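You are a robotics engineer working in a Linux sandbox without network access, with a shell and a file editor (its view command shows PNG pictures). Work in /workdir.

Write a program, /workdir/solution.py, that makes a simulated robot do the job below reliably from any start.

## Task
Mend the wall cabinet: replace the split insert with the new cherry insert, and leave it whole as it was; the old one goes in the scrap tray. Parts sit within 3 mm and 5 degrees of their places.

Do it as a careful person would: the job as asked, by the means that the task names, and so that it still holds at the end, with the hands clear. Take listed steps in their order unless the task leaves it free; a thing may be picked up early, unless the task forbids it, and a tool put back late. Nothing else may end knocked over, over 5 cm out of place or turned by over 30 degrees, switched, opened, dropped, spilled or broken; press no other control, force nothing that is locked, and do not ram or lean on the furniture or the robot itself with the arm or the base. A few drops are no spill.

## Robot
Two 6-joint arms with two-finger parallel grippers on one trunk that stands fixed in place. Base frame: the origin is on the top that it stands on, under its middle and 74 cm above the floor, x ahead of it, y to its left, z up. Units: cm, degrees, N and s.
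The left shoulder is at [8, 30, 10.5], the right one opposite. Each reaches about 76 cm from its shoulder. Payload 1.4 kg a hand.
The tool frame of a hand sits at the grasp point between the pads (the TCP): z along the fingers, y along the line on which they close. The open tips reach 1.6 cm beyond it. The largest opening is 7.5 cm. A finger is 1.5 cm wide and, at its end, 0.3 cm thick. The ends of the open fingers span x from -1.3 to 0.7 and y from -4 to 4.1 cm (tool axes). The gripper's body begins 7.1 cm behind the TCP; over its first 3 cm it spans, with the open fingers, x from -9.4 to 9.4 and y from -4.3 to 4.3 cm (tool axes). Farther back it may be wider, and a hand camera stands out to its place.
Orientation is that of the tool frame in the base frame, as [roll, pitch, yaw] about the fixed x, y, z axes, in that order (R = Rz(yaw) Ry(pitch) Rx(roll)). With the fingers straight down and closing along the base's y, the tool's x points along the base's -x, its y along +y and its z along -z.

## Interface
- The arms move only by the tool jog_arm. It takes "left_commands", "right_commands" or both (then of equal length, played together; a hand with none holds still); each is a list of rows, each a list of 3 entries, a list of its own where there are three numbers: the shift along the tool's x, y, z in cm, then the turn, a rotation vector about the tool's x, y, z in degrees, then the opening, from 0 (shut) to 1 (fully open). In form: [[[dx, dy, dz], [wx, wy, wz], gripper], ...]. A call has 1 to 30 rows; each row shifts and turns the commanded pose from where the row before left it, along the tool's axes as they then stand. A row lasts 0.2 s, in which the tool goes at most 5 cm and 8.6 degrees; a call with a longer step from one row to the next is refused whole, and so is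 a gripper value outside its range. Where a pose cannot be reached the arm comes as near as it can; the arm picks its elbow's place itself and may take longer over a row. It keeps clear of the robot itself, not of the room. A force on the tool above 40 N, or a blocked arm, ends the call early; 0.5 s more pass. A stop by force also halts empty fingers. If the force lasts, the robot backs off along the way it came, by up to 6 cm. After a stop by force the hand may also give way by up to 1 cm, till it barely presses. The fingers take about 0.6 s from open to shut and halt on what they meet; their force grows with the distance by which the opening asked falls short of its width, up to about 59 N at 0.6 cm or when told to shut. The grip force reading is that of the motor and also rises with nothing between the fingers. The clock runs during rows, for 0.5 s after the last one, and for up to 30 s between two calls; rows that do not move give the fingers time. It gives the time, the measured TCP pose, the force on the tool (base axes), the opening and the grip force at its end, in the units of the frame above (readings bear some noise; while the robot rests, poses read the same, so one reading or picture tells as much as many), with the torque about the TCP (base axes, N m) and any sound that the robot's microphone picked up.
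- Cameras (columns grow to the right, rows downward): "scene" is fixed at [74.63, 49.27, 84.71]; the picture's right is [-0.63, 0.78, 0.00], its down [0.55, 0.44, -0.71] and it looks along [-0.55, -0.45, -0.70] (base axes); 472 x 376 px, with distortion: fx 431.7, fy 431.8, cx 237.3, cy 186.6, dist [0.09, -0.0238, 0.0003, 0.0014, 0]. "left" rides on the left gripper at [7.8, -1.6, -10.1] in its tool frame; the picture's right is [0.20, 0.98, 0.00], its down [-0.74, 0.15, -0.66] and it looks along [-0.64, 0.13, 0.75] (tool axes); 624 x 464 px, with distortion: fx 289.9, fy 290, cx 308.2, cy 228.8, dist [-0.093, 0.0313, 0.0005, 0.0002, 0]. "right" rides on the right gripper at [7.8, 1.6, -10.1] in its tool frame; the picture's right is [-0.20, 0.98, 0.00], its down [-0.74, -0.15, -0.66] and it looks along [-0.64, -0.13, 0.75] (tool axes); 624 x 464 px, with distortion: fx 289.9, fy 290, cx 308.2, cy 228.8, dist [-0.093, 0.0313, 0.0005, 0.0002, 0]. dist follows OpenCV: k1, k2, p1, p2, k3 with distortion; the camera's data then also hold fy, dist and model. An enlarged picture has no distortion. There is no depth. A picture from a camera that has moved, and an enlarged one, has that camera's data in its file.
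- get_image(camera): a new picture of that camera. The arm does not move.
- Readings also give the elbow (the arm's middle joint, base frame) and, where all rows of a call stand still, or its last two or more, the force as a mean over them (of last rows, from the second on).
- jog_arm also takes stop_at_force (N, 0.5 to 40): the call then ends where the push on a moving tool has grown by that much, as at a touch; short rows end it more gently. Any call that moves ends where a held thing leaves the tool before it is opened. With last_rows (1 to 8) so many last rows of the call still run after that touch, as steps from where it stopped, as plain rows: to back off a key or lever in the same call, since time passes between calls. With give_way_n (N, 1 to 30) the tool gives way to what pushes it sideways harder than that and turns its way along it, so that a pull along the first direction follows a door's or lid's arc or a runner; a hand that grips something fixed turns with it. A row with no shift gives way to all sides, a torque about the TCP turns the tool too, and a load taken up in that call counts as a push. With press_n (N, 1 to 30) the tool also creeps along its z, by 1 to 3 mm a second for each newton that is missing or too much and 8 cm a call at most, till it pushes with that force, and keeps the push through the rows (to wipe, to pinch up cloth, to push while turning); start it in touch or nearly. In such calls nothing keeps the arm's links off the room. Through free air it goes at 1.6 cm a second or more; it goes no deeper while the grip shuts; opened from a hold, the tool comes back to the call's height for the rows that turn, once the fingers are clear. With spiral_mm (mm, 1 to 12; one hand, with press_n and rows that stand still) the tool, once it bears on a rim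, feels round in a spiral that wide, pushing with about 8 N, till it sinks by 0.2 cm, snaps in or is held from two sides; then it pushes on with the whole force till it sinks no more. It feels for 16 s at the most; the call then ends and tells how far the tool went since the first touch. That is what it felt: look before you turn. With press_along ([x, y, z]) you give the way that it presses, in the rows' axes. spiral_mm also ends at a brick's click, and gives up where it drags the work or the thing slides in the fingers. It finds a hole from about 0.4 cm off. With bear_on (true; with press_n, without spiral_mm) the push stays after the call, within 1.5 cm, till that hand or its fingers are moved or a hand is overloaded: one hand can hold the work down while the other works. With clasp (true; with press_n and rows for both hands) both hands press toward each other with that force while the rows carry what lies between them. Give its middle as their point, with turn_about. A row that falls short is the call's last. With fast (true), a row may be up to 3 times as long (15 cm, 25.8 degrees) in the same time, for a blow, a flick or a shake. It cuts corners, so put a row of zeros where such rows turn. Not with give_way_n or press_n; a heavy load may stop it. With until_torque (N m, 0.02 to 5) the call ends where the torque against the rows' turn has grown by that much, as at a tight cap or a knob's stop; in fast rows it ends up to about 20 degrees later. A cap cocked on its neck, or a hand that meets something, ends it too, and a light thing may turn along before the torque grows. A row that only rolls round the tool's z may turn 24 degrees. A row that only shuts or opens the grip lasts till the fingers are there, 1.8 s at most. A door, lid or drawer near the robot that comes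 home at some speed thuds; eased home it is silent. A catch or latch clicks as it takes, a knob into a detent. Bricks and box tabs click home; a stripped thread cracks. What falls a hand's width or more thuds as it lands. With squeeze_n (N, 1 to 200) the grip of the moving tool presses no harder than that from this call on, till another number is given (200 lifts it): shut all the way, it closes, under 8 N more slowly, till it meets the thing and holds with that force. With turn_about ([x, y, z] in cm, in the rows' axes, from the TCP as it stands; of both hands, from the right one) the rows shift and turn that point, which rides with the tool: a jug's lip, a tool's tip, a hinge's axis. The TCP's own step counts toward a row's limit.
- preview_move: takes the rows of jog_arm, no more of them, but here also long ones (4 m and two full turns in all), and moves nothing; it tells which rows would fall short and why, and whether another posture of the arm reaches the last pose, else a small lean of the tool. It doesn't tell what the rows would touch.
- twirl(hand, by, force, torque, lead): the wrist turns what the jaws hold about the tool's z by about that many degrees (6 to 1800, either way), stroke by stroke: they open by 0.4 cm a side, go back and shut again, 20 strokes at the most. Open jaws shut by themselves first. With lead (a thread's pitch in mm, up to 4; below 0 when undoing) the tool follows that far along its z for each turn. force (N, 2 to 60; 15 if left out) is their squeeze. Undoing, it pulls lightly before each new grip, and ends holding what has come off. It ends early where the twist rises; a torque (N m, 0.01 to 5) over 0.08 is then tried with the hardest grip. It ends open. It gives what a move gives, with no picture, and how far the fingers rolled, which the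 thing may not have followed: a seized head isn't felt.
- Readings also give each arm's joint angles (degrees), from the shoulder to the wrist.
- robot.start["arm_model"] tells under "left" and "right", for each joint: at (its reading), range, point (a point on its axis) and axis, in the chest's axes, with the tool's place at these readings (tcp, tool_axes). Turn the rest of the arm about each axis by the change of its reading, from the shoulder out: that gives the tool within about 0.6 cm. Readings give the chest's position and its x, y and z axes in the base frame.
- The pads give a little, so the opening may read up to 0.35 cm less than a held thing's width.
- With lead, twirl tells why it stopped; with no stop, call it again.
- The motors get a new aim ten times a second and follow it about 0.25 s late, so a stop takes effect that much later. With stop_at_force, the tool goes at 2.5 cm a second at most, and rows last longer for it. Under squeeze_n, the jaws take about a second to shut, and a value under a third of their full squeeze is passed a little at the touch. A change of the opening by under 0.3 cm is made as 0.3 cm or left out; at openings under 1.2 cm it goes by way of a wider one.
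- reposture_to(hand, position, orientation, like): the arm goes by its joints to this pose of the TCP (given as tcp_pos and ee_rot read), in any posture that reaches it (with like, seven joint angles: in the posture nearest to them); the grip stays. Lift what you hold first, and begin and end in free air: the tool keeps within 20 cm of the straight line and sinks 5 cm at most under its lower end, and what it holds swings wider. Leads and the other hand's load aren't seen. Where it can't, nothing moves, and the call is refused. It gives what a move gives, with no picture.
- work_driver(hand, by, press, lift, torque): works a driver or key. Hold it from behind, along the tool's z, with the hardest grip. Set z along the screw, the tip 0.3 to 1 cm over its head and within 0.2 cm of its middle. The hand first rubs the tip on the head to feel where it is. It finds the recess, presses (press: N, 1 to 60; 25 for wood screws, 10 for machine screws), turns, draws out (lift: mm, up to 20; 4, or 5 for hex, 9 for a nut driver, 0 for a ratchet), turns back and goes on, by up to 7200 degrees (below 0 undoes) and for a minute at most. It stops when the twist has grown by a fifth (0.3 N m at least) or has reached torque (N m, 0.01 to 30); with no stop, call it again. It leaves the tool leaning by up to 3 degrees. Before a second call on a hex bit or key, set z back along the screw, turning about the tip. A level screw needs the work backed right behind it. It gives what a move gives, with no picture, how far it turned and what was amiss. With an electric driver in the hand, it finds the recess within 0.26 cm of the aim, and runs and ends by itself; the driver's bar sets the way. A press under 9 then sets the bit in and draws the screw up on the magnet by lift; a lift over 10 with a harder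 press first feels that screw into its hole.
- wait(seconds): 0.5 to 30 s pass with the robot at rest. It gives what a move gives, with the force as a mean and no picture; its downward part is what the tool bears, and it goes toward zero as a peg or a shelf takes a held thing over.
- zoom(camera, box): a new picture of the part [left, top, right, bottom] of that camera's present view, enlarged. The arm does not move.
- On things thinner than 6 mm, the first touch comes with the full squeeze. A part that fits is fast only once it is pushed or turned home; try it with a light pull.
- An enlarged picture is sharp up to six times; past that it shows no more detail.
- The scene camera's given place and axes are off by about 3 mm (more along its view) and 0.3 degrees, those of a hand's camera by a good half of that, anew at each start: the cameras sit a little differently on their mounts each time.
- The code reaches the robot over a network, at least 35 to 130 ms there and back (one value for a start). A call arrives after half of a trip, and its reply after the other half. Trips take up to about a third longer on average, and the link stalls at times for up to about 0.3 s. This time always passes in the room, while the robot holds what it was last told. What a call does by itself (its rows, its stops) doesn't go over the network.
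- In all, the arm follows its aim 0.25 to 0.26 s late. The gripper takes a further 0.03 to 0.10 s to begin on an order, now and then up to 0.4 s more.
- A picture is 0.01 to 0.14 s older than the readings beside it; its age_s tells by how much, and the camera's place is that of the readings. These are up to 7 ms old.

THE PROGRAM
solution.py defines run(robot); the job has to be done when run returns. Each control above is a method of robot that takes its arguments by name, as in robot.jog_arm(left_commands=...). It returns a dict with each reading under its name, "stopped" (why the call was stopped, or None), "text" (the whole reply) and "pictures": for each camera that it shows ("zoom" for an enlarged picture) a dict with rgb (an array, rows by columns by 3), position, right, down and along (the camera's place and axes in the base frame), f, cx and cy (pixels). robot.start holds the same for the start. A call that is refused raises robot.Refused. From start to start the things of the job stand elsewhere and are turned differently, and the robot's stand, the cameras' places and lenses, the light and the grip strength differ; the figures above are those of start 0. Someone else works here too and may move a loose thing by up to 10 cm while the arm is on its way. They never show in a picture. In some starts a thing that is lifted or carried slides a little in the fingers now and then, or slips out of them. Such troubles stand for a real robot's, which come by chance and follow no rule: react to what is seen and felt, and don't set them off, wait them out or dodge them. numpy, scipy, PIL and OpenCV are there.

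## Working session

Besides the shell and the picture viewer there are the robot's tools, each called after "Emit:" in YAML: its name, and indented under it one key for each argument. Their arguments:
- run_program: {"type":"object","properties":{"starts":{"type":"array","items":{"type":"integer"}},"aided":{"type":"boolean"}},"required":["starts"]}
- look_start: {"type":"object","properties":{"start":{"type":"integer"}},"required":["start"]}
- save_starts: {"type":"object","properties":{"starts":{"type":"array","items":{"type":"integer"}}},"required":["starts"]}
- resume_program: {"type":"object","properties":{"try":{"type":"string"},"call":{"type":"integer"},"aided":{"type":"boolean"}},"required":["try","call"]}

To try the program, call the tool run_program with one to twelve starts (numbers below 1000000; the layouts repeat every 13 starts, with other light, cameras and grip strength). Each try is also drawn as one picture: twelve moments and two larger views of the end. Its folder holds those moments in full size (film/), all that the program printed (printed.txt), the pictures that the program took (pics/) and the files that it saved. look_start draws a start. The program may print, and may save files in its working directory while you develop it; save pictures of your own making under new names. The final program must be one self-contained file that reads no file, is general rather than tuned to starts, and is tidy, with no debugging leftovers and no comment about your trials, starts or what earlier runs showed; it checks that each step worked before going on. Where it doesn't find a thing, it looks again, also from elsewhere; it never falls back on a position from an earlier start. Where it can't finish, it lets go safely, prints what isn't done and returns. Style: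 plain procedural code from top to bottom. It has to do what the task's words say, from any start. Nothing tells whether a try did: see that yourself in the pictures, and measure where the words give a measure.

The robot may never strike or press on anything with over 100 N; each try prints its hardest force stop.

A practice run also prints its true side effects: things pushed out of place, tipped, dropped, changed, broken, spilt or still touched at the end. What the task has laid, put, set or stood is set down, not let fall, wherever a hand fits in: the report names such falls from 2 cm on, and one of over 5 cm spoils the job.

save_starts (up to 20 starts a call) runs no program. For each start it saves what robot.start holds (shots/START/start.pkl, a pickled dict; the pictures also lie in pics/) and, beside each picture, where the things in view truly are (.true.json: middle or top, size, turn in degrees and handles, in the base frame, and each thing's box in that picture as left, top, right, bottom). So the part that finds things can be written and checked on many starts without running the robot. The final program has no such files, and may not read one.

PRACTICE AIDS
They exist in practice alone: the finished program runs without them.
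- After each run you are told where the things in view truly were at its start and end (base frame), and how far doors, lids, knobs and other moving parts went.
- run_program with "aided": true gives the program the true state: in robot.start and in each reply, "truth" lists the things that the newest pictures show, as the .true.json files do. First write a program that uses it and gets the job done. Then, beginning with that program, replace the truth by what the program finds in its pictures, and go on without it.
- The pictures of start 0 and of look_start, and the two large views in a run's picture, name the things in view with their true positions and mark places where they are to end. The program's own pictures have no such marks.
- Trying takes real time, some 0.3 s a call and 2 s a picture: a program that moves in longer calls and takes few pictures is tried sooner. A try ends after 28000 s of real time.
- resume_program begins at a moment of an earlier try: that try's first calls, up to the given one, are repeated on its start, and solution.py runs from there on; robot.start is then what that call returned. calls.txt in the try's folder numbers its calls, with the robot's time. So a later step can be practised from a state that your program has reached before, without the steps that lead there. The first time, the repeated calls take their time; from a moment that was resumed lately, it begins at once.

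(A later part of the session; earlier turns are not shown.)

Emit:
run_program:
  starts: [412,413,414,415,416,417,418,419,420,422,423,424]

```text
start 412: the program ran to its end; ended at 645 s after 356 calls; force stops 0; side effects: none; picture: runs/031_start412/film.png
truly, at the start (base frame, cm): wall cabinet carcass middle [17.5, -2.2, 10.7], turned 107.0 degrees; long rail middle [21.9, -0.8, 2.2], turned 107.0 degrees; tenoned rail middle [21.9, -0.8, 10.9], turned 107.0 degrees; long stile middle [25.7, -13.5, 10.9], turned -73.0 degrees; short muntin middle [21.9, -0.8, 6.6], turned 107.0 degrees; long stile middle [18.0, 11.8, 10.9], turned 107.0 degrees; short muntin middle [21.9, -0.8, 15.2], turned 107.0 degrees; cherry insert middle [23.8, -7.1, 6.5], turned 107.0 degrees; cherry insert middle [19.9, 5.4, 6.5], turned 107.0 degrees; cherry insert middle [23.8, -7.1, 15.1], turned 107.0 degrees; cherry insert middle [34.0, 27.2, 3.7], turned 90.0 degrees; cabinet top board middle [17.5, -2.2, 22.4], turned 107.0 degrees; split insert middle [19.9, 5.4, 15.1], turned 107.0 degrees; scrap tray top [26.7, 41.5, 0.4], turned 90.0 degrees; scrap tray middle [26.7, 41.5, 1.1], turned 90.0 degrees; cotton rag middle [62.0, -68.5, 14.3], its own corners [[74.4, -55.6, 14.1], [50.3, -55.8, 14.2], [49.8, -81.3, 14.1], [74.5, -81.4, 14.2]], 96% lying open
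truly, at the end (base frame, cm): wall cabinet carcass middle [17.5, -2.2, 10.7], turned 107.0 degrees; long rail middle [21.9, -0.9, 2.2], turned 107.0 degrees; long rail middle [21.9, -0.9, 19.6], turned 107.0 degrees; tenoned rail middle [21.9, -0.9, 10.9], turned 107.0 degrees; long stile middle [25.7, -13.5, 10.9], turned -73.0 degrees; short muntin middle [21.8, -0.9, 6.6], turned 107.0 degrees; long stile middle [18.0, 11.8, 10.9], turned 107.0 degrees; short muntin middle [21.9, -0.9, 15.2], turned 107.0 degrees; cherry insert middle [23.8, -7.1, 6.5], turned 107.0 degrees; cherry insert middle [19.9, 5.4, 6.5], turned 107.0 degrees; cherry insert middle [23.8, -7.2, 15.1], turned 107.0 degrees; cherry insert middle [20.0, 5.3, 15.1], turned 107.0 degrees; cabinet top board middle [17.4, -2.2, 22.4], turned 107.0 degrees; split insert middle [26.7, 40.5, 0.6], turned 180.0 degrees; scrap tray top [26.7, 41.5, 0.4], turned 90.0 degrees; scrap tray middle [26.7, 41.5, 1.1], turned 90.0 degrees
DONE

start 413: the program ran to its end; ended at 684 s after 369 calls; force stops 0; side effects: none; picture: runs/031_start413/film.png
truly, at the start (base frame, cm): wall cabinet carcass middle [15.9, -4.3, 10.7], turned 91.0 degrees; long rail middle [20.5, -4.2, 2.2], turned 91.0 degrees; long rail middle [20.5, -4.2, 19.6], turned 91.0 degrees; tenoned rail middle [20.5, -4.2, 10.9], turned 91.0 degrees; long stile middle [20.7, -17.4, 10.9], turned -89.0 degrees; short muntin middle [20.5, -4.2, 6.6], turned 91.0 degrees; long stile middle [20.2, 9.0, 10.9], turned 91.0 degrees; short muntin middle [20.5, -4.2, 15.2], turned 91.0 degrees; cherry insert middle [20.6, -10.7, 6.5], turned 91.0 degrees; cherry insert middle [20.3, 2.4, 6.5], turned 91.0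 degrees; cherry insert middle [20.6, -10.7, 15.1], turned 91.0 degrees; cherry insert middle [29.0, 27.2, 3.7], turned 90.0 degrees; cabinet top board middle [15.9, -4.3, 22.4], turned 91.0 degrees; split insert middle [20.3, 2.4, 15.1], turned 91.0 degrees; scrap tray top [21.7, 41.5, 0.4], turned 90.0 degrees; scrap tray middle [21.7, 41.5, 1.1], turned 90.0 degrees
truly, at the end (base frame, cm): wall cabinet carcass middle [15.9, -4.4, 10.7], turned 91.0 degrees; long rail middle [20.5, -4.3, 2.2], turned 91.0 degrees; long rail middle [20.5, -4.3, 19.6], turned 91.0 degrees; tenoned rail middle [20.4, -4.3, 10.9], turned 91.0 degrees; long stile middle [20.7, -17.5, 10.9], turned -87.0 degrees; short muntin middle [20.5, -4.3, 6.6], turned 91.0 degrees; long stile middle [20.2, 8.9, 10.9], turned 89.0 degrees; short muntin middle [20.4, -4.3, 15.2], turned 91.0 degrees; cherry insert middle [20.5, -10.8, 6.5], turned 91.0 degrees; cherry insert middle [20.3, 2.2, 6.5], turned 91.0 degrees; cherry insert middle [20.6, -10.8, 15.1], turned 91.0 degrees; cherry insert middle [20.3, 2.2, 15.1], turned 91.0 degrees; cabinet top board middle [15.8, -4.4, 22.4], turned 91.0 degrees; split insert middle [21.8, 40.5, 0.6], turned 180.0 degrees; scrap tray top [21.7, 41.5, 0.4], turned 90.0 degrees; scrap tray middle [21.7, 41.5, 1.1], turned 90.0 degrees
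DONE

start 414: the program ran to its end; ended at 697 s after 372 calls; force stops 0; side effects: none; picture: runs/031_start414/film.png
truly, at the start (base frame, cm): wall cabinet carcass middle [15.8, 2.7, 10.7], turned 79.0 degrees; long rail middle [20.3, 1.8, 2.2], turned 79.0 degrees; long rail middle [20.3, 1.8, 19.6], turned 79.0 degrees; tenoned rail middle [20.3, 1.8, 10.9], turned 79.0 degrees; long stile middle [17.7, -11.1, 10.9], turned -101.0 degrees; short muntin middle [20.3, 1.8, 6.6], turned 79.0 degrees; long stile middle [22.9, 14.8, 10.9], turned 79.0 degrees; short muntin middle [20.3, 1.8, 15.2], turned 79.0 degrees; cherry insert middle [19.0, -4.6, 6.5], turned 79.0 degrees; cherry insert middle [21.6, 8.2, 6.5], turned 79.0 degrees; cherry insert middle [19.0, -4.6, 15.1], turned 79.0 degrees; cherry insert middle [34.0, 27.2, 3.7], turned 90.0 degrees; cabinet top board middle [15.8, 2.7, 22.4], turned 79.0 degrees; split insert middle [21.6, 8.2, 15.1], turned 79.0 degrees; scrap tray top [26.7, 41.5, 0.4], turned 90.0 degrees; scrap tray middle [26.7, 41.5, 1.1], turned 90.0 degrees
truly, at the end (base frame, cm): wall cabinet carcass middle [15.8, 2.5, 10.7], turned 79.0 degrees; long rail middle [20.3, 1.6, 2.2], turned 79.0 degrees; long rail middle [20.3, 1.6, 19.6], turned 79.0 degrees; tenoned rail middle [20.3, 1.6, 10.9], turned 78.0 degrees; long stile middle [17.7, -11.3, 10.9], turned -100.0 degrees; short muntin middle [20.3, 1.6, 6.6], turned 79.0 degrees; long stile middle [22.9, 14.6, 10.9], turned 79.0 degrees; short muntin middle [20.3, 1.6, 15.2], turned 77.0 degrees; cherry insert middle [19.0, -4.8, 6.5], turned 79.0 degrees; cherry insert middle [21.6, 8.0, 6.5], turned 78.0 degrees; cherry insert middle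 [19.0, -4.8, 15.1], turned 79.0 degrees; cherry insert middle [21.6, 8.0, 15.1], turned 79.0 degrees; cabinet top board middle [15.8, 2.5, 22.4], turned 78.0 degrees; split insert middle [26.7, 40.6, 0.6], turned 180.0 degrees; scrap tray top [26.7, 41.6, 0.4], turned 90.0 degrees; scrap tray middle [26.7, 41.6, 1.1], turned 90.0 degrees
DONE

start 415: the program ran to its end; ended at 650 s after 344 calls; force stops 0; side effects: none; picture: runs/031_start415/film.png
truly, at the start (base frame, cm): wall cabinet carcass middle [18.3, -3.2, 10.7], turned 88.0 degrees; long rail middle [22.9, -3.3, 2.2], turned 88.0 degrees; long rail middle [22.9, -3.3, 19.6], turned 88.0 degrees; tenoned rail middle [22.9, -3.3, 10.9], turned 88.0 degrees; long stile middle [22.5, -16.5, 10.9], turned -92.0 degrees; short muntin middle [22.9, -3.3, 6.6], turned 88.0 degrees; long stile middle [23.3, 9.9, 10.9], turned 88.0 degrees; short muntin middle [22.9, -3.3, 15.2], turned 88.0 degrees; cherry insert middle [22.7, -9.9, 6.5], turned 88.0 degrees; cherry insert middle [23.1, 3.2, 6.5], turned 88.0 degrees; cherry insert middle [22.7, -9.9, 15.1], turned 88.0 degrees; cherry insert middle [29.0, 22.2, 3.7], turned 90.0 degrees; cabinet top board middle [18.3, -3.2, 22.4], turned 88.0 degrees; split insert middle [23.1, 3.2, 15.1], turned 88.0 degrees; scrap tray top [21.7, 36.5, 0.4], turned 90.0 degrees; scrap tray middle [21.7, 36.5, 1.1], turned 90.0 degrees
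truly, at the end (base frame, cm): wall cabinet carcass middle [18.3, -3.3, 10.7], turned 88.0 degrees; long rail middle [22.9, -3.5, 2.2], turned 88.0 degrees; long rail middle [22.9, -3.5, 19.6], turned 88.0 degrees; tenoned rail middle [22.9, -3.5, 10.9], turned 88.0 degrees; long stile middle [22.5, -16.7, 10.9], turned -91.0 degrees; short muntin middle [22.9, -3.5, 6.6], turned 88.0 degrees; long stile middle [23.2, 9.8, 10.9], turned 87.0 degrees; short muntin middle [22.9, -3.5, 15.2], turned 88.0 degrees; cherry insert middle [22.7, -10.0, 6.5], turned 88.0 degrees; cherry insert middle [23.0, 3.1, 6.5], turned 88.0 degrees; cherry insert middle [22.7, -10.0, 15.1], turned 89.0 degrees; cherry insert middle [23.0, 3.0, 15.1], turned 88.0 degrees; cabinet top board middle [18.3, -3.4, 22.4], turned 88.0 degrees; split insert middle [22.6, 36.0, 0.6], turned 175.0 degrees; scrap tray top [21.7, 36.5, 0.4], turned 90.0 degrees; scrap tray middle [21.7, 36.5, 1.1], turned 90.0 degrees
DONE

start 416: the program ran to its end; ended at 657 s after 361 calls; force stops 0; side effects: none; picture: runs/031_start416/film.png
truly, at the start (base frame, cm): wall cabinet carcass middle [18.6, -2.9, 10.7], turned 97.0 degrees; long rail middle [23.2, -2.4, 2.2], turned 97.0 degrees; long rail middle [23.2, -2.4, 19.6], turned 97.0 degrees; tenoned rail middle [23.2, -2.4, 10.9], turned 97.0 degrees; long stile middle [24.8, -15.5, 10.9], turned -83.0 degrees; short muntin middle [23.2, -2.4, 6.6], turned 97.0 degrees; long stile middle [21.6, 10.7, 10.9], turned 97.0 degrees; short muntin middle [23.2, -2.4, 15.2], turned 97.0 degrees; cherry insert middle [24.0, -8.9, 6.5], turned 97.0 degrees; cherry insert middle [22.4, 4.1, 6.5], turned 97.0 degrees; cherry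 insert middle [24.0, -8.9, 15.1], turned 97.0 degrees; cherry insert middle [29.0, 22.2, 3.7], turned 90.0 degrees; cabinet top board middle [18.6, -2.9, 22.4], turned 97.0 degrees; split insert middle [22.4, 4.1, 15.1], turned 97.0 degrees; scrap tray top [21.7, 36.5, 0.4], turned 90.0 degrees; scrap tray middle [21.7, 36.5, 1.1], turned 90.0 degrees
truly, at the end (base frame, cm): wall cabinet carcass middle [18.6, -3.3, 10.7], turned 97.0 degrees; long rail middle [23.2, -2.7, 2.2], turned 97.0 degrees; long rail middle [23.2, -2.7, 19.6], turned 97.0 degrees; tenoned rail middle [23.2, -2.7, 10.9], turned 97.0 degrees; long stile middle [24.8, -15.8, 10.9], turned -83.0 degrees; short muntin middle [23.2, -2.7, 6.6], turned 97.0 degrees; long stile middle [21.6, 10.4, 10.9], turned 96.0 degrees; short muntin middle [23.2, -2.7, 15.2], turned 97.0 degrees; cherry insert middle [24.0, -9.2, 6.5], turned 97.0 degrees; cherry insert middle [22.4, 3.8, 6.5], turned 97.0 degrees; cherry insert middle [24.0, -9.2, 15.1], turned 97.0 degrees; cherry insert middle [22.4, 3.7, 15.1], turned 97.0 degrees; cabinet top board middle [18.7, -3.3, 22.4], turned 97.0 degrees; split insert middle [22.7, 36.3, 0.6], turned 173.0 degrees; scrap tray top [21.7, 36.6, 0.4], turned 90.0 degrees; scrap tray middle [21.7, 36.6, 1.1], turned 90.0 degrees
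DONE

start 417: the program ran to its end; ended at 710 s after 352 calls; force stops 0; side effects: none; picture: runs/031_start417/film.png
truly, at the start (base frame, cm): wall cabinet carcass middle [16.2, -1.0, 10.7], turned 83.0 degrees; long rail middle [20.8, -1.6, 2.2], turned 83.0 degrees; long rail middle [20.8, -1.6, 19.6], turned 83.0 degrees; tenoned rail middle [20.8, -1.6, 10.9], turned 83.0 degrees; long stile middle [19.2, -14.7, 10.9], turned -97.0 degrees; short muntin middle [20.8, -1.6, 6.6], turned 83.0 degrees; long stile middle [22.4, 11.5, 10.9], turned 83.0 degrees; short muntin middle [20.8, -1.6, 15.2], turned 83.0 degrees; cherry insert middle [20.0, -8.1, 6.5], turned 83.0 degrees; cherry insert middle [21.6, 4.9, 6.5], turned 83.0 degrees; cherry insert middle [20.0, -8.1, 15.1], turned 83.0 degrees; cherry insert middle [29.0, 27.2, 3.7], turned 90.0 degrees; cabinet top board middle [16.2, -1.0, 22.4], turned 83.0 degrees; split insert middle [21.6, 4.9, 15.1], turned 83.0 degrees; scrap tray top [21.7, 41.5, 0.4], turned 90.0 degrees; scrap tray middle [21.7, 41.5, 1.1], turned 90.0 degrees
truly, at the end (base frame, cm): wall cabinet carcass middle [16.2, -1.2, 10.7], turned 83.0 degrees; long rail middle [20.8, -1.7, 2.2], turned 83.0 degrees; long rail middle [20.8, -1.7, 19.6], turned 83.0 degrees; tenoned rail middle [20.8, -1.7, 10.9], turned 83.0 degrees; long stile middle [19.2, -14.8, 10.9], turned -98.0 degrees; short muntin middle [20.8, -1.7, 6.6], turned 83.0 degrees; long stile middle [22.4, 11.4, 10.9], turned 83.0 degrees; short muntin middle [20.8, -1.7, 15.2], turned 84.0 degrees; cherry insert middle [20.0, -8.2, 6.5], turned 83.0 degrees; cherry insert middle [21.6, 4.8, 6.5], turned 83.0 degrees; cherry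 insert middle [20.0, -8.2, 15.1], turned 83.0 degrees; cherry insert middle [21.6, 4.8, 15.1], turned 83.0 degrees; cabinet top board middle [16.3, -1.2, 22.4], turned 83.0 degrees; split insert middle [21.8, 40.5, 0.6], turned -180.0 degrees; scrap tray top [21.7, 41.5, 0.4], turned 90.0 degrees; scrap tray middle [21.7, 41.5, 1.1], turned 90.0 degrees
DONE

start 418: the program ran to its end; ended at 638 s after 358 calls; force stops 0; side effects: none; picture: runs/031_start418/film.png
truly, at the start (base frame, cm): wall cabinet carcass middle [20.1, -3.5, 10.7], turned 92.0 degrees; long rail middle [24.7, -3.4, 2.2], turned 92.0 degrees; long rail middle [24.7, -3.4, 19.6], turned 92.0 degrees; tenoned rail middle [24.7, -3.4, 10.9], turned 92.0 degrees; long stile middle [25.1, -16.6, 10.9], turned -88.0 degrees; short muntin middle [24.7, -3.4, 6.6], turned 92.0 degrees; long stile middle [24.3, 9.8, 10.9], turned 92.0 degrees; short muntin middle [24.7, -3.4, 15.2], turned 92.0 degrees; cherry insert middle [24.9, -9.9, 6.5], turned 92.0 degrees; cherry insert middle [24.5, 3.2, 6.5], turned 92.0 degrees; cherry insert middle [24.9, -9.9, 15.1], turned 92.0 degrees; cherry insert middle [29.0, 22.2, 3.7], turned 90.0 degrees; cabinet top board middle [20.1, -3.5, 22.4], turned 92.0 degrees; split insert middle [24.5, 3.2, 15.1], turned 92.0 degrees; scrap tray top [21.7, 36.5, 0.4], turned 90.0 degrees; scrap tray middle [21.7, 36.5, 1.1], turned 90.0 degrees
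truly, at the end (base frame, cm): wall cabinet carcass middle [20.1, -3.7, 10.7], turned 92.0 degrees; long rail middle [24.7, -3.5, 2.2], turned 92.0 degrees; long rail middle [24.7, -3.5, 19.6], turned 92.0 degrees; tenoned rail middle [24.7, -3.5, 10.9], turned 92.0 degrees; long stile middle [25.1, -16.7, 10.9], turned -86.0 degrees; short muntin middle [24.7, -3.5, 6.6], turned 92.0 degrees; long stile middle [24.3, 9.7, 10.9], turned 90.0 degrees; short muntin middle [24.6, -3.5, 15.2], turned 92.0 degrees; cherry insert middle [24.8, -10.1, 6.5], turned 92.0 degrees; cherry insert middle [24.5, 3.0, 6.5], turned 92.0 degrees; cherry insert middle [24.8, -10.1, 15.1], turned 92.0 degrees; cherry insert middle [24.5, 3.0, 15.1], turned 92.0 degrees; cabinet top board middle [20.1, -3.6, 22.4], turned 92.0 degrees; split insert middle [22.7, 36.1, 0.6], turned 174.0 degrees; scrap tray top [21.7, 36.5, 0.4], turned 90.0 degrees; scrap tray middle [21.7, 36.5, 1.1], turned 90.0 degrees
DONE

start 419: the program ran to its end; ended at 688 s after 348 calls; force stops 0; side effects: none; picture: runs/031_start419/film.png
truly, at the start (base frame, cm): wall cabinet carcass middle [17.7, -3.8, 10.7], turned 81.0 degrees; long rail middle [22.2, -4.5, 2.2], turned 81.0 degrees; long rail middle [22.2, -4.5, 19.6], turned 81.0 degrees; tenoned rail middle [22.2, -4.5, 10.9], turned 81.0 degrees; long stile middle [20.2, -17.6, 10.9], turned -99.0 degrees; short muntin middle [22.2, -4.5, 6.6], turned 81.0 degrees; long stile middle [24.2, 8.5, 10.9], turned 81.0 degrees; short muntin middle [22.2, -4.5, 15.2], turned 81.0 degrees; cherry insert middle [21.2, -11.0, 6.5], turned 81.0 degrees; cherry insert middle [23.2, 2.0, 6.5], turned 81.0 degrees; cherry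 insert middle [21.2, -11.0, 15.1], turned 81.0 degrees; cherry insert middle [29.0, 27.2, 3.7], turned 90.0 degrees; cabinet top board middle [17.7, -3.8, 22.4], turned 81.0 degrees; split insert middle [23.2, 2.0, 15.1], turned 81.0 degrees; scrap tray top [21.7, 41.5, 0.4], turned 90.0 degrees; scrap tray middle [21.7, 41.5, 1.1], turned 90.0 degrees
truly, at the end (base frame, cm): wall cabinet carcass middle [17.7, -3.9, 10.7], turned 81.0 degrees; long rail middle [22.2, -4.6, 2.2], turned 81.0 degrees; long rail middle [22.2, -4.6, 19.6], turned 81.0 degrees; tenoned rail middle [22.2, -4.6, 10.9], turned 81.0 degrees; long stile middle [20.2, -17.6, 10.9], turned -97.0 degrees; short muntin middle [22.2, -4.6, 6.6], turned 81.0 degrees; long stile middle [24.2, 8.4, 10.9], turned 80.0 degrees; short muntin middle [22.2, -4.6, 15.2], turned 81.0 degrees; cherry insert middle [21.1, -11.0, 6.5], turned 81.0 degrees; cherry insert middle [23.2, 1.9, 6.5], turned 81.0 degrees; cherry insert middle [21.2, -11.1, 15.1], turned 81.0 degrees; cherry insert middle [23.2, 1.8, 15.1], turned 81.0 degrees; cabinet top board middle [17.7, -3.9, 22.4], turned 81.0 degrees; split insert middle [21.9, 41.5, 0.6], turned 179.0 degrees; scrap tray top [21.8, 42.5, 0.4], turned 90.0 degrees; scrap tray middle [21.8, 42.5, 1.1], turned 90.0 degrees
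DONE

start 420: the program ran to its end; ended at 681 s after 381 calls; force stops 0; side effects: none; picture: runs/031_start420/film.png
truly, at the start (base frame, cm): wall cabinet carcass middle [17.6, -2.0, 10.7], turned 86.0 degrees; long rail middle [22.2, -2.4, 2.2], turned 86.0 degrees; long rail middle [22.2, -2.4, 19.6], turned 86.0 degrees; tenoned rail middle [22.2, -2.4, 10.9], turned 86.0 degrees; long stile middle [21.3, -15.5, 10.9], turned -94.0 degrees; short muntin middle [22.2, -2.4, 6.6], turned 86.0 degrees; long stile middle [23.1, 10.8, 10.9], turned 86.0 degrees; short muntin middle [22.2, -2.4, 15.2], turned 86.0 degrees; cherry insert middle [21.7, -8.9, 6.5], turned 86.0 degrees; cherry insert middle [22.7, 4.2, 6.5], turned 86.0 degrees; cherry insert middle [21.7, -8.9, 15.1], turned 86.0 degrees; cherry insert middle [34.0, 27.2, 3.7], turned 90.0 degrees; cabinet top board middle [17.6, -2.0, 22.4], turned 86.0 degrees; split insert middle [22.7, 4.2, 15.1], turned 86.0 degrees; scrap tray top [26.7, 41.5, 0.4], turned 90.0 degrees; scrap tray middle [26.7, 41.5, 1.1], turned 90.0 degrees
truly, at the end (base frame, cm): wall cabinet carcass middle [17.6, -2.3, 10.7], turned 86.0 degrees; long rail middle [22.2, -2.7, 2.2], turned 86.0 degrees; long rail middle [22.2, -2.7, 19.6], turned 86.0 degrees; tenoned rail middle [22.2, -2.7, 10.9], turned 86.0 degrees; long stile middle [21.2, -15.9, 10.9], turned -94.0 degrees; short muntin middle [22.2, -2.7, 6.6], turned 86.0 degrees; long stile middle [23.2, 10.5, 10.9], turned 86.0 degrees; short muntin middle [22.2, -2.7, 15.2], turned 85.0 degrees; cherry insert middle [21.7, -9.2, 6.5], turned 86.0 degrees; cherry insert middle [22.7, 3.8, 6.5], turned 86.0 degrees; cherry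 insert middle [21.7, -9.2, 15.1], turned 86.0 degrees; cherry insert middle [22.7, 3.8, 15.1], turned 86.0 degrees; cabinet top board middle [17.6, -2.4, 22.4], turned 86.0 degrees; split insert middle [26.7, 40.7, 0.6], turned 180.0 degrees; scrap tray top [26.7, 41.6, 0.4], turned 90.0 degrees; scrap tray middle [26.7, 41.6, 1.1], turned 90.0 degrees
DONE

start 422: the program ran to its end; ended at 423 s after 136 calls; force stops 0; side effects: none; picture: runs/031_start422/film.png
truly, at the start (base frame, cm): wall cabinet carcass middle [17.8, -7.3, 10.7], turned 104.0 degrees; long rail middle [22.3, -6.2, 2.2], turned 104.0 degrees; long rail middle [22.3, -6.2, 19.6], turned 104.0 degrees; tenoned rail middle [22.3, -6.2, 10.9], turned 104.0 degrees; long stile middle [25.6, -18.9, 10.9], turned -76.0 degrees; short muntin middle [22.3, -6.2, 6.6], turned 104.0 degrees; long stile middle [19.0, 6.6, 10.9], turned 104.0 degrees; short muntin middle [22.3, -6.2, 15.2], turned 104.0 degrees; cherry insert middle [23.9, -12.5, 6.5], turned 104.0 degrees; cherry insert middle [20.6, 0.2, 6.5], turned 104.0 degrees; cherry insert middle [23.9, -12.5, 15.1], turned 104.0 degrees; cherry insert middle [29.0, 22.2, 3.7], turned 90.0 degrees; cabinet top board middle [17.8, -7.3, 22.4], turned 104.0 degrees; split insert middle [20.6, 0.2, 15.1], turned 104.0 degrees; scrap tray top [21.7, 36.5, 0.4], turned 90.0 degrees; scrap tray middle [21.7, 36.5, 1.1], turned 90.0 degrees
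truly, at the end (base frame, cm): wall cabinet carcass middle [17.9, -7.4, 10.7], turned 105.0 degrees; long rail middle [22.3, -6.3, 2.2], turned 105.0 degrees; long rail middle [14.2, -52.7, 2.7], turned 10.0 degrees; tenoned rail middle [22.3, -6.3, 10.9], turned 105.0 degrees; long stile middle [25.7, -19.0, 10.9], turned -75.0 degrees; short muntin middle [22.3, -6.3, 6.6], turned 105.0 degrees; long stile middle [19.0, 6.5, 10.9], turned 102.0 degrees; short muntin middle [22.3, -6.3, 15.2], turned 107.0 degrees; cherry insert middle [24.0, -12.6, 6.5], turned 105.0 degrees; cherry insert middle [20.7, 0.1, 6.5], turned 105.0 degrees; cherry insert middle [24.0, -12.6, 15.1], turned 105.0 degrees; cherry insert middle [29.4, 22.2, 3.7], turned 90.0 degrees; shelf unit middle [15.6, -1.1, 5.8], turned 105.0 degrees; cabinet top board middle [14.4, -54.3, 1.9], turned 10.0 degrees; split insert middle [24.8, 23.4, 4.5], turned -180.0 degrees; scrap tray top [21.7, 36.5, 0.4], turned 90.0 degrees
   STOP c112 stopped in row 20 (left hand): the held thing left the tool; the commanded pose is now the measured one
   SOUND c112 heard thud
Trying again: the left insert is not where it was.
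FAILED lay the split insert in the tray Trouble('the left insert was not found again')

start 423: the program ran to its end; ended at 657 s after 347 calls; force stops 0; side effects: none; picture: runs/031_start423/film.png
truly, at the start (base frame, cm): wall cabinet carcass middle [16.4, 2.3, 10.7], turned 73.0 degrees; long rail middle [20.8, 1.0, 2.2], turned 73.0 degrees; long rail middle [20.8, 1.0, 19.6], turned 73.0 degrees; tenoned rail middle [20.8, 1.0, 10.9], turned 73.0 degrees; short muntin middle [20.8, 1.0, 6.6], turned 73.0 degrees; long stile middle [24.6, 13.6, 10.9], turned 73.0 degrees; short muntin middle [20.8, 1.0, 15.2], turned 73.0 degrees; cherry insert middle [18.8, -5.3, 6.5], turned 73.0 degrees; cherry insert middle [22.7, 7.2, 6.5], turned 73.0 degrees; cherry insert middle [18.8, -5.3, 15.1], turned 73.0 degrees; cherry insert middle [34.0, 27.2, 3.7], turned 90.0 degrees; cabinet top board middle [16.4, 2.3, 22.4], turned 73.0 degrees; split insert middle [22.7, 7.2, 15.1], turned 73.0 degrees; scrap tray top [26.7, 41.5, 0.4], turned 90.0 degrees; scrap tray middle [26.7, 41.5, 1.1], turned 90.0 degrees; cotton rag middle [62.0, -68.5, 14.3], its own corners [[74.4, -55.6, 14.1], [50.3, -55.8, 14.2], [49.8, -81.3, 14.1], [74.5, -81.4, 14.2]], 96% lying open
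truly, at the end (base frame, cm): wall cabinet carcass middle [16.3, 2.0, 10.7], turned 73.0 degrees; long rail middle [20.7, 0.6, 2.2], turned 73.0 degrees; long rail middle [20.7, 0.6, 19.6], turned 73.0 degrees; tenoned rail middle [20.7, 0.6, 10.9], turned 73.0 degrees; long stile middle [16.7, -12.0, 10.9], turned -107.0 degrees; short muntin middle [20.7, 0.6, 6.6], turned 73.0 degrees; long stile middle [24.6, 13.2, 10.9], turned 73.0 degrees; short muntin middle [20.7, 0.6, 15.2], turned 73.0 degrees; cherry insert middle [18.7, -5.7, 6.5], turned 73.0 degrees; cherry insert middle [22.6, 6.8, 6.5], turned 73.0 degrees; cherry insert middle [18.7, -5.7, 15.1], turned 73.0 degrees; cherry insert middle [22.6, 6.8, 15.1], turned 73.0 degrees; cabinet top board middle [16.2, 1.9, 22.4], turned 73.0 degrees; split insert middle [26.9, 40.6, 0.6], turned 180.0 degrees; scrap tray top [26.7, 41.5, 0.4], turned 90.0 degrees; scrap tray middle [26.7, 41.5, 1.1], turned 90.0 degrees
DONE

start 424: the program ran to its end; ended at 629 s after 342 calls; force stops 0; side effects: none; picture: runs/031_start424/film.png
truly, at the start (base frame, cm): wall cabinet carcass middle [17.7, -0.5, 10.7], turned 67.0 degrees; long rail middle [21.9, -2.3, 2.2], turned 67.0 degrees; long rail middle [21.9, -2.3, 19.6], turned 67.0 degrees; tenoned rail middle [21.9, -2.3, 10.9], turned 67.0 degrees; long stile middle [16.6, -14.4, 10.9], turned -113.0 degrees; long stile middle [27.1, 9.8, 10.9], turned 67.0 degrees; short muntin middle [21.9, -2.3, 15.2], turned 67.0 degrees; cherry insert middle [19.3, -8.3, 6.5], turned 67.0 degrees; cherry insert middle [24.5, 3.7, 6.5], turned 67.0 degrees; cherry insert middle [19.3, -8.3, 15.1], turned 67.0 degrees; cherry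 insert middle [34.0, 27.2, 3.7], turned 90.0 degrees; cabinet top board middle [17.7, -0.5, 22.4], turned 67.0 degrees; split insert middle [24.5, 3.7, 15.1], turned 67.0 degrees; scrap tray top [26.7, 41.5, 0.4], turned 90.0 degrees; scrap tray middle [26.7, 41.5, 1.1], turned 90.0 degrees; cotton rag middle [62.0, -68.5, 14.3], its own corners [[74.4, -55.6, 14.1], [50.3, -55.8, 14.2], [49.8, -81.3, 14.1], [74.5, -81.4, 14.2]], 96% lying open
truly, at the end (base frame, cm): wall cabinet carcass middle [17.6, -0.7, 10.7], turned 66.0 degrees; long rail middle [21.8, -2.5, 2.2], turned 66.0 degrees; long rail middle [21.8, -2.5, 19.6], turned 66.0 degrees; tenoned rail middle [21.8, -2.6, 10.9], turned 67.0 degrees; long stile middle [16.5, -14.6, 10.9], turned -114.0 degrees; short muntin middle [21.8, -2.5, 6.6], turned 66.0 degrees; long stile middle [27.1, 9.6, 10.9], turned 65.0 degrees; short muntin middle [21.8, -2.6, 15.2], turned 66.0 degrees; cherry insert middle [19.2, -8.5, 6.5], turned 67.0 degrees; cherry insert middle [24.4, 3.4, 6.5], turned 67.0 degrees; cherry insert middle [19.2, -8.6, 15.1], turned 67.0 degrees; cherry insert middle [24.4, 3.4, 15.1], turned 66.0 degrees; cabinet top board middle [17.6, -0.7, 22.4], turned 66.0 degrees; split insert middle [26.6, 40.7, 0.6], turned 180.0 degrees; scrap tray top [26.7, 41.7, 0.4], turned 90.0 degrees; scrap tray middle [26.7, 41.7, 1.1], turned 90.0 degrees
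DONE
```

```bash
cd /workdir; tail -n 45 runs/031_start422/log.txt | cut -c1-260; echo; grep -h "ROUTE" runs/031_*/log.txt | awk '{print $7}' | sort | uniq -c; grep -c "no route" runs/031_*/log.txt; grep -h ROUTE runs/031_*/log.txt | grep -v "keep 3.0" | head -20
```

```text
   hold left insert [-0.07  0.02  0.01 -0.05 -0.03  0.18] gap 0.34
   tray_stand [ -2.9    0.     1.3   10.18  34.36 -10.18]
   ROUTE 15 c111 left left insert keep 3.0 n 46 clear -0.1..-0.1..2.8
   STOP c112 stopped in row 20 (left hand): the held thing left the tool; the commanded pose is now the measured one
   SOUND c112 heard thud
Trying again: the left insert is not where it was.
   ROUTE 16 c115 left None keep 3.0 n 44 clear 4.2..4.2..7.9
   SWEEP L501 c120 left insert truth []
   sweep [[25.7, 19.5, 1.5, 90.5, 0.0], [19.9, 20.4, 1.5, 0.3, 0.0], [13.1, 22.2, 1.5, 0.1, 0.0], [25.0, 19.3, 0.2, 89.9, 0.0], [19.0, 14.8, 1.5, 92.2, 0.0]]
   seek ('left insert', False, array([22.89, 18.96,  0.  ,  0.  ,  0.  , 31.4 ]))
   ROUTE 17 c120 left None keep 3.0 n 29 clear 8.1..3.3..7.7
   SWEEP L502 c124 left insert truth []
   sweep [[25.7, 19.5, 1.5, 91.0, 0.0], [25.6, 14.9, 1.5, 88.7, 0.0], [12.9, 21.8, 1.5, 0.1, 0.0], [24.0, 19.3, 1.5, 88.4, 0.0], [25.1, 18.7, 0.2, 90.7, 0.0]]
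   seek ('left insert', False, array([22.89, 18.96,  0.  ,  0.  ,  0.  , 31.4 ]))
   ROUTE 18 c124 left None keep 3.0 n 45 clear 7.8..3.5..6.6
   SWEEP L503 c129 left insert truth []
   sweep [[13.1, 20.5, 1.5, 0.1, 0.0]]
   seek ('left insert', False, array([22.89, 18.96,  0.  ,  0.  ,  0.  , 31.4 ]))
   ROUTE 19 c129 left None keep 3.0 n 9 clear 6.7..4.4..4.4
   SWEEP L504 c133 left insert truth []
   sweep [[12.9, 20.1, 1.5, 1.0, 0.0], [25.8, 19.5, 1.5, 90.1, 0.0], [26.1, 20.2, 1.5, 96.0, 0.0]]
   seek ('left insert', False, array([22.89, 18.96,  0.  ,  0.  ,  0.  , 31.4 ]))
FAILED lay the split insert in the tray Trouble('the left insert was not found again')
Traceback (most recent call last):
  File "solution.py", line 2114, in run
    try: perform(w, step)
         ~~~~~~~^^^^^^^^^
  File "solution.py", line 1955, in perform
    return step(w)
  File "solution.py", line 1908, in scrap_split_insert
    move_part(w, hand, name, name, lambda: tray_stand(w, hand, name, G)[0], lambda: lay_in_tray(w, hand, name),
    ~~~~~~~~~^^^^^^^^^^^^^^^^^^^^^^^^^^^^^^^^^^^^^^^^^^^^^^^^^^^^^^^^^^^^^^^^^^^^^^^^^^^^^^^^^^^^^^^^^^^^^^^^^^
  File "solution.py", line 1846, in move_part
    regain(w, lost, [w["source"], seat_of(w, seat), raised(seat_of(w, seat), 1.1)] if lost == name else [])
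    ~~~~~~^^^^^^^^^^^^^^^^^^^^^^^^^^^^^^^^^^^^^^^^^^^^^^^^^^^^^^^^^^^^^^^^^^^^^^^^^^^^^^^^^^^^^^^^^^^^^^^^^
  File "solution.py", line 2024, in g
    r = f(*a, **k); log("   " + name, show(r, *a)); return r
  File "solution.py", line 1738, in regain
    raise Trouble("the %s was not found again" % name)
<run_path>.Trouble: the left insert was not found again

== step end call 133 t 399.1 MB 312
   CARCASS [18.2  -8.22 14.87]

      1 1.6
    274 3.0
     23 keep
runs/031_start412/log.txt:0
runs/031_start413/log.txt:0
runs/031_start414/log.txt:0
runs/031_start415/log.txt:0
runs/031_start416/log.txt:0
runs/031_start417/log.txt:0
runs/031_start418/log.txt:0
runs/031_start419/log.txt:0
runs/031_start420/log.txt:0
runs/031_start422/log.txt:3
runs/031_start423/log.txt:0
runs/031_start424/log.txt:0
   ROUTE 10 c47 right board keep 1.6 n 65 clear 1.7..1.7..2.5
```

View /workdir/runs/031_start422/film.png

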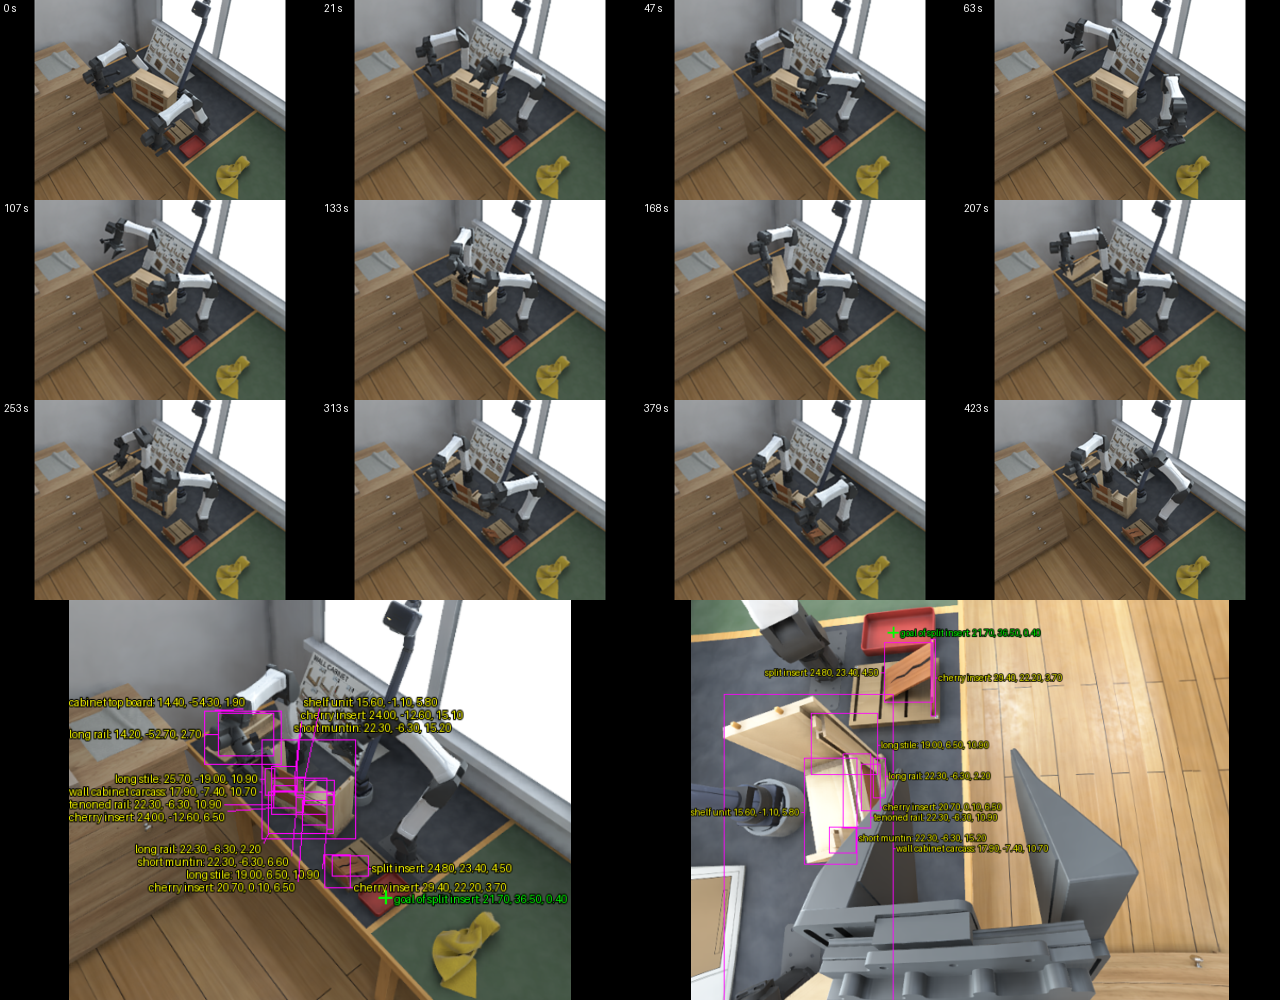

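```bash
cd /workdir && sed -n 22,175p src/e_find.py; cat t_fall.py; sed -n 41,113p src/g_rescue.py
```

```text
    return {"f": view["f"], "c": view["c"], "tone": view["tone"], "free": free > 0}, camera


def sweep(w, views, name, middle, reach, turns, rests=(np.eye(4),), pull=0.0):
    """The likeliest poses of a thing, with what rides on it, in that part of the bench, at those turns and rests.

    Edges that run on beyond the thing's ends count against a pose, and so does, by pull, each cm from the middle.
    """
    group = riders(w, name)
    parts = [(inv(place_of(w, name)) @ place_of(w, n) if n != name else pose(), body_of(n)) for n in group]
    P = np.vstack([apply(T, body["points"][body["convex"]]) for T, body in parts])
    D, out = (np.vstack([body[key][body["convex"]] @ T[:3, :3].T for T, body in parts]) for key in ("along", "out"))
    k = thin(len(P), 700)
    P, D, out = P[k], D[k], out[k]
    last, beyond = (np.abs(D[:, 1]) > 0.9) & (np.abs(P[:, 1]) > P[:, 1].max() - 2.5), P + 3.5 * np.sign(P) * (0, 1, 0)
    views = [bare(w, view, [n for n in w["things"] if n not in group], len(rests) == 1) for view in views]
    solids, shown = [(T, body["boxes"]) for T, body in parts], {}

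    def best_near(x, y, turn, rest, shifts, swings, blur, most, count):
        V = np.array([(x + u, y + v, 0, 0, 0, turn + a) for u in shifts for v in shifts for a in swings])
        T, scores = twists(V) @ rests[rest], -pull * norm(V[:, :2] - middle, axis=1)
        for view, camera in views:
            lens = apply(inv(flat(x, y, turn) @ rests[rest]), camera[:3, 3])
            key = tuple(np.round(3 * unit(lens)))
            if key not in shown:
                shown[key] = np.flatnonzero(~hidden(P + 0.02 * out, lens, solids, None))
            pixels = min((1, 2, 4, 8), key=lambda b: abs(np.log(b * norm(lens) / (blur * view["f"]))))
            k, n = shown[key][:most], shown[key][last[shown[key]]][:most // 5]
            scores = scores + match(view, inv(camera) @ T, P[k], D[k], pixels)
            scores = scores - 0.4 * match(view, inv(camera) @ T, beyond[n], D[n], pixels) if pull else scores
        return [(scores[k], *V[k, [0, 1, 5]], rest) for k in np.argsort(-scores)[:count]]

    tiles = [c + 15 * (np.arange(n) - (n - 1) / 2) for c, n in zip(middle, np.ceil(np.divide(reach, 7.5)))]
    found = [row for way in product(*tiles, turns, range(len(rests)))
             for row in best_near(*way, np.linspace(-6.75, 6.75, 10), [0], 1.0, 90, 3)]
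    for step, count, most in ((0.5, 60 + 20 * len(rests), 150), (0.25, 25, 400), (0.12, 8, 400)):
        steps = step * np.arange(-2, 3)
        finer = [best_near(*row[1:], steps, 3 * steps, step, most, 1)[0] for row in sorted(found, reverse=True)[:count]]
        found = []
        for row in sorted(finer, reverse=True):
            if all(norm(np.subtract(row, better)[1:] / (1, 1, 4, 0.5)) > 1.2 for better in found):
                found.append(row)
    count, worse = (5, 0.2) if pull else (3, 0.06)
    return [flat(x, y, turn) @ rests[rest] for score, x, y, turn, rest in found[:count] if score > found[0][0] - worse]


def seek(w, views, name, guesses, spread=SIGHTED, least=0.48):
    """Tries these poses for a thing, notes the one that fits the views best, and tells whether it was found."""
    before, trials = dict(w["things"]), []
    for T in guesses:
        note(w, name, None, T, spread)
        fit = interpret(w, views)
        count, share = tally(fit[2], views, riders(w, name))
        trials.append((share * min(count / 40, 1) * right_tint(w, views, name, fit[0]), fit))
    share, fit = max(trials, key=lambda trial: trial[0])
    w["things"] = before
    if share > least:
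        note(w, name, None, fit[0][name], np.minimum(spread, GRIPPED))
        learn(w, views, fit)
    return share > least


def colours(w, view, P, *but, poses=None):
    """The view's tones at these points, and which of them nothing known hides."""
    camera = (poses or w["last"])[view["camera"]]
    local = apply(inv(camera), P)
    uv = project(view, local)
    shown = (local[:, 2] > 2) & in_view(view, uv)
    shown[shown] = ~hidden(P[shown], camera[:3, 3], solids_of(w, *but), view["balls"])
    col, row = uv.round().clip(0, np.array(view["free"].shape[::-1]) - 1).astype(int).T
    return view["tone"][row, col], shown


def right_tint(w, views, name, poses):
    """Whether some view shows the colour of this part's wood where these poses have it."""
    if kind(name) not in TINTS:
        return True
    low, high = body_of(name)["boxes"][0]
    P = apply(poses[name], low + (high - low) * w["chance"].uniform(0.15, 0.85, (100, 3)))
    samples = [colours(w, view, P, name, poses=poses) for view in views]
    tints = [np.median(-np.diff(tones[shown]), axis=0) for tones, shown in samples if shown.sum() > 20]
    return any(norm(tint - TINTS[kind(name)]) < 0.14 for tint in tints)


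def crack_depths(w, views, name):
    """For each view that shows an insert's face: how much darker than the rest its darkest streak is."""
    P = np.mgrid[0.25:1, -4.2:4.2:0.1, 1.3:5.2:0.1].reshape(3, -1).T
    faces = [colours(w, view, apply(place_of(w, name), P * (side, 1, 1))) for view in views for side in (-1, 1)]
    return [np.diff(np.percentile(tones[shown, 0], (2, 50)))[0] for tones, shown in faces if shown.mean() > 0.7]


BENCH = np.mgrid[-10:60, -80:81, 0:1].transpose(1, 2, 3, 0)[:, :, 0].astype(float)


def map_bench(w, views):
    """Adds to the map of bare bench, which has a cell for each square centimetre."""
    for view in views:
        tones, shown = colours(w, view, BENCH.reshape(-1, 3))
        tones, shown = tones.reshape(BENCH.shape), shown.reshape(BENCH.shape[:2])
        near = shown & (BENCH[..., 0] < 30) & (BENCH[..., 0] > 0) & (np.abs(BENCH[..., 1]) < 50)
        if near.sum() > 300:
            d = tones - np.median(tones[near], axis=0)
            plain = shown & (norm(d - d.mean(2, keepdims=True), axis=2) < 0.16) & (np.abs(d.mean(2)) < 0.6)
            labels = cv2.connectedComponents(plain.astype(np.uint8), connectivity=4)[1]
            joined = np.bincount(labels[near & plain], minlength=labels.max() + 1) > 30
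            w["bare"] = w["bare"] | (joined[labels] & plain)


def find_cabinet(w):
    """Seeks the cabinet in the scene camera's view; where that fails, the hands are moved and it looks again."""
    note(w, "carcass", None, flat(20, 0, 0), NUDGED)
    for name, T in SEATS.items():
        note(w, name, "carcass", T, PLAY.get(kind(name), SEATED))
    middle = corners(box(10, 30, -18, 18, 0, 24))
    for rise in (None, 55, 35):
        for hand in HANDS if rise else ():
            face(w, hand, pose(), middle, 75, rise, 48)
        views = [take(w, "scene"), take(w, "scene", corners(box(8, 32, -25, 25, 0, 25)))]
        if seek(w, views, "carcass", sweep(w, views, "carcass", (19, 0), (15, 30), range(-60, 61, 5))):
            return
    raise Trouble("the cabinet was not found")


def study_cabinet(w):
    """Looks at the cabinet with both hands, which shows how the arms are bent; gives the split insert's name."""
    front, depths = corners(box(-6, 6, -16, 16, 8, 22)), {"left insert": [], "right insert": []}
    for station in ((30, 25, 36), (80, 40, 35), (20, 10, 28), (55, 30, 32), (10, 20, 30)):
        for hand in HANDS:
            face(w, hand, place_of(w, "carcass"), front, *station)
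        views = [take(w, "left"), take(w, "right"), take(w, "scene", span(w, "carcass", 3))]
        observe(w, "carcass", views)
        w["unseen"] = w["unseen"][-1:]
        for name in depths:
            depths[name] += crack_depths(w, views, name)
        if min(len(found) for found in (*depths.values(), *w["sightings"].values())) >= 2:
            (low, _), (high, split) = sorted((np.median(found), name) for name, found in depths.items())
            if high > 0.12 + 1.5 * low:
                return split
    raise Trouble("the split insert was not made out")


def find_supplies(w):
    """Finds the rack and the scrap tray, and maps the bare bench."""
    missing = ["rack", "tray"]
    for side, rise, middle in ((30, 65, 38), (60, 45, 30), (0, 50, 45), (0, 70, 20)):
        for hand in HANDS:
            y = middle * w["arm"][hand]["side"]
            face(w, hand, flat(22, y, 0), corners(box(-14, 14, -20, 20, 0, 0)), side, rise, 42)
        views = [take(w, camera) for camera in ("left", "right", "scene")]
        observe(w, "carcass", views)
        for name in list(missing):
            if seek(w, views, name, sweep(w, views, name, (24, 0), (22, 60), range(-90, 90, 6))):
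                missing.remove(name)
        map_bench(w, views)
import sys,time,lib as S,lk,numpy as np
np.set_printoptions(precision=2,suppress=True,linewidth=200)
for a in sys.argv[1:]:
    run,n=a.split(':'); w,views,poses=lk.load(run,n); name,*args=w['args']
    t=time.time(); G=S.sweep(w,views,name,*args)
    likely=[w['source']] if S.norm((w['source']-S.place_of(w,name))[:2,3])<6 else []
    ok=S.seek(w,views,name,likely+G,S.FALLEN,0.62)
    print(a,name,ok,ok and (S.apply(S.place_of(w,name),S.body_of(name)['bounds'].mean(0)),S.seen(w,name)),[v[1:] for k,v in w['truth'].items() if ({'left insert':'split','new insert':'cherry','rail':'long rail'}.get(name,name)) in k],'%.0fs'%(time.time()-t))
def end_grips(name, end, side):
    """Grips across a part's faces from beyond one of its ends, with the camera above (side 1) or below it."""
    _, length, height = body_of(name)["bounds"][1]
    turn = rot((0, 0, 90 * end * side)) @ rot((0, 180, 0))
    return [pose((0, end * (length - 1.6), height / 2), rot((-end * swing, 0, 0)) @ turn) for swing in (50, 65, 80)]


def apart(A, a, B, b):
    """For rows of two sets of balls: the least distance between the sets."""
    return (norm(A[:, :, None] - B[:, None], axis=3) - a[:, None] - b).min((1, 2))


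def meeting(w, name, grips):
    """The posture in which the holder had best offer the part, low over the bench, and the other hand's grip there."""
    giver, held, rng = w["things"][name]["on"], w["things"][name]["at"], w["chance"]
    taker, arm = other(giver), w["arm"][giver]
    alone = obstacles(w), (np.full((1, 1, 3), np.inf), 0)
    Q, k = rng.uniform(*arm["range"].T, (200000, 6)), rng.integers(len(grips), size=200000)
    for spread in (12, 8, 5, 3, 0):
        M = np.vstack([chain(arm, rows)[0] @ held for rows in np.array_split(Q, 20)])
        n = np.flatnonzero(inside(M[:, :3, 3], box(10, 31, -36, 36, 6, 42)[None]))
        n = n[leeway(arm, Q[n]) > 3][:4000]
        Q, k, M = Q[n], k[n], M[n]
        stops = [solve(arm, drawn_back(M @ inv(held), 7), Q)]
        stops += [solve(w["arm"][taker], drawn_back(M @ grips[k], distance)) for distance in (0, 8)]
        margin = np.min([leeway(arm, Q)] + [margin for _, margin in stops], axis=0)
        n = np.argsort(-margin)[:500]
        Q, k, M, (back, near, far) = Q[n], k[n], M[n], (postures[n] for postures, _ in stops)
        ease = [margin[n] / 4, clearance(w, giver, Q, alone), clearance(w, giver, back, alone)]
        A, a = balls(w, giver, Q)
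        for postures in (near, far):
            B, b, _ = arm_balls(w["arm"][taker], postures, OPENING)
            ease += [apart(A, a, B[:, b > 3], b[b > 3]), apart(A[:, a > 3], a[a > 3], B, b),
                     clearance(w, taker, postures, alone)]
        ease = np.min(ease, axis=0)
        best = np.argsort(M[:, 2, 3] / 40 - np.minimum(ease, 3.5))[:40]
        Q = np.r_[Q[best], np.repeat(Q[best], 40, 0) + spread * rng.normal(size=(40 * len(best), 6))]
        k = np.r_[k[best], np.repeat(k[best], 40)]
    return (Q[0], grips[k[0]]) if ease[best[0]] > 0.8 else None


def hand_over(w, name, choices):
    """Passes the part to the other hand, which takes a grip from the first of the choices that the two can manage."""
    giver, held = w["things"][name]["on"], w["things"][name]["at"]
    taker = other(giver)
    A, B = hand_balls(w["arm"][giver]["side"], gap(w, giver)), hand_balls(w["arm"][taker]["side"], OPENING)
    for grips in map(np.array, choices):
        grips = grips[apart(A[None, :, :3], A[:, 3], placed(held @ grips, B[:, :3]), B[:, 3]) > 0.6]
        plan = len(grips) and meeting(w, name, grips)
        if plan:
            break
    else:
        raise Setback("the hands find no way to pass the %s on" % name)
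    q, G = plan
    M = chain(w["arm"][giver], q)[0][0] @ held
    set_grip(w, taker, OPENING)
    face(w, taker, pose(), apply(M, corners(body_of(name)["bounds"])), 80, 35, 36, q)
    travel(w, giver, q)
    measure_hold(w, giver, name, taker)
    go(w, taker, drawn_back(place_of(w, name) @ G, 8))
    for distance in (4, 0):
        measure_hold(w, giver, name, taker)
        if mind_groove(w, name):
            return
        T = eye(w, taker) @ inv(w["last"][taker]) @ w["last"][name]
        glide(w, taker, [drawn_back(T @ G, distance)], 1.0)
        settle(w, taker, drawn_back(T @ G, distance))
    pinch(w, taker, name, T, HANDLING[kind(name)]["thick"])
    set_grip(w, giver, gap(w, giver) + 2.5)
    glide(w, giver, [drawn_back(tool(w, giver), 7)], 1.0)
    measure_hold(w, taker, name, giver)
```

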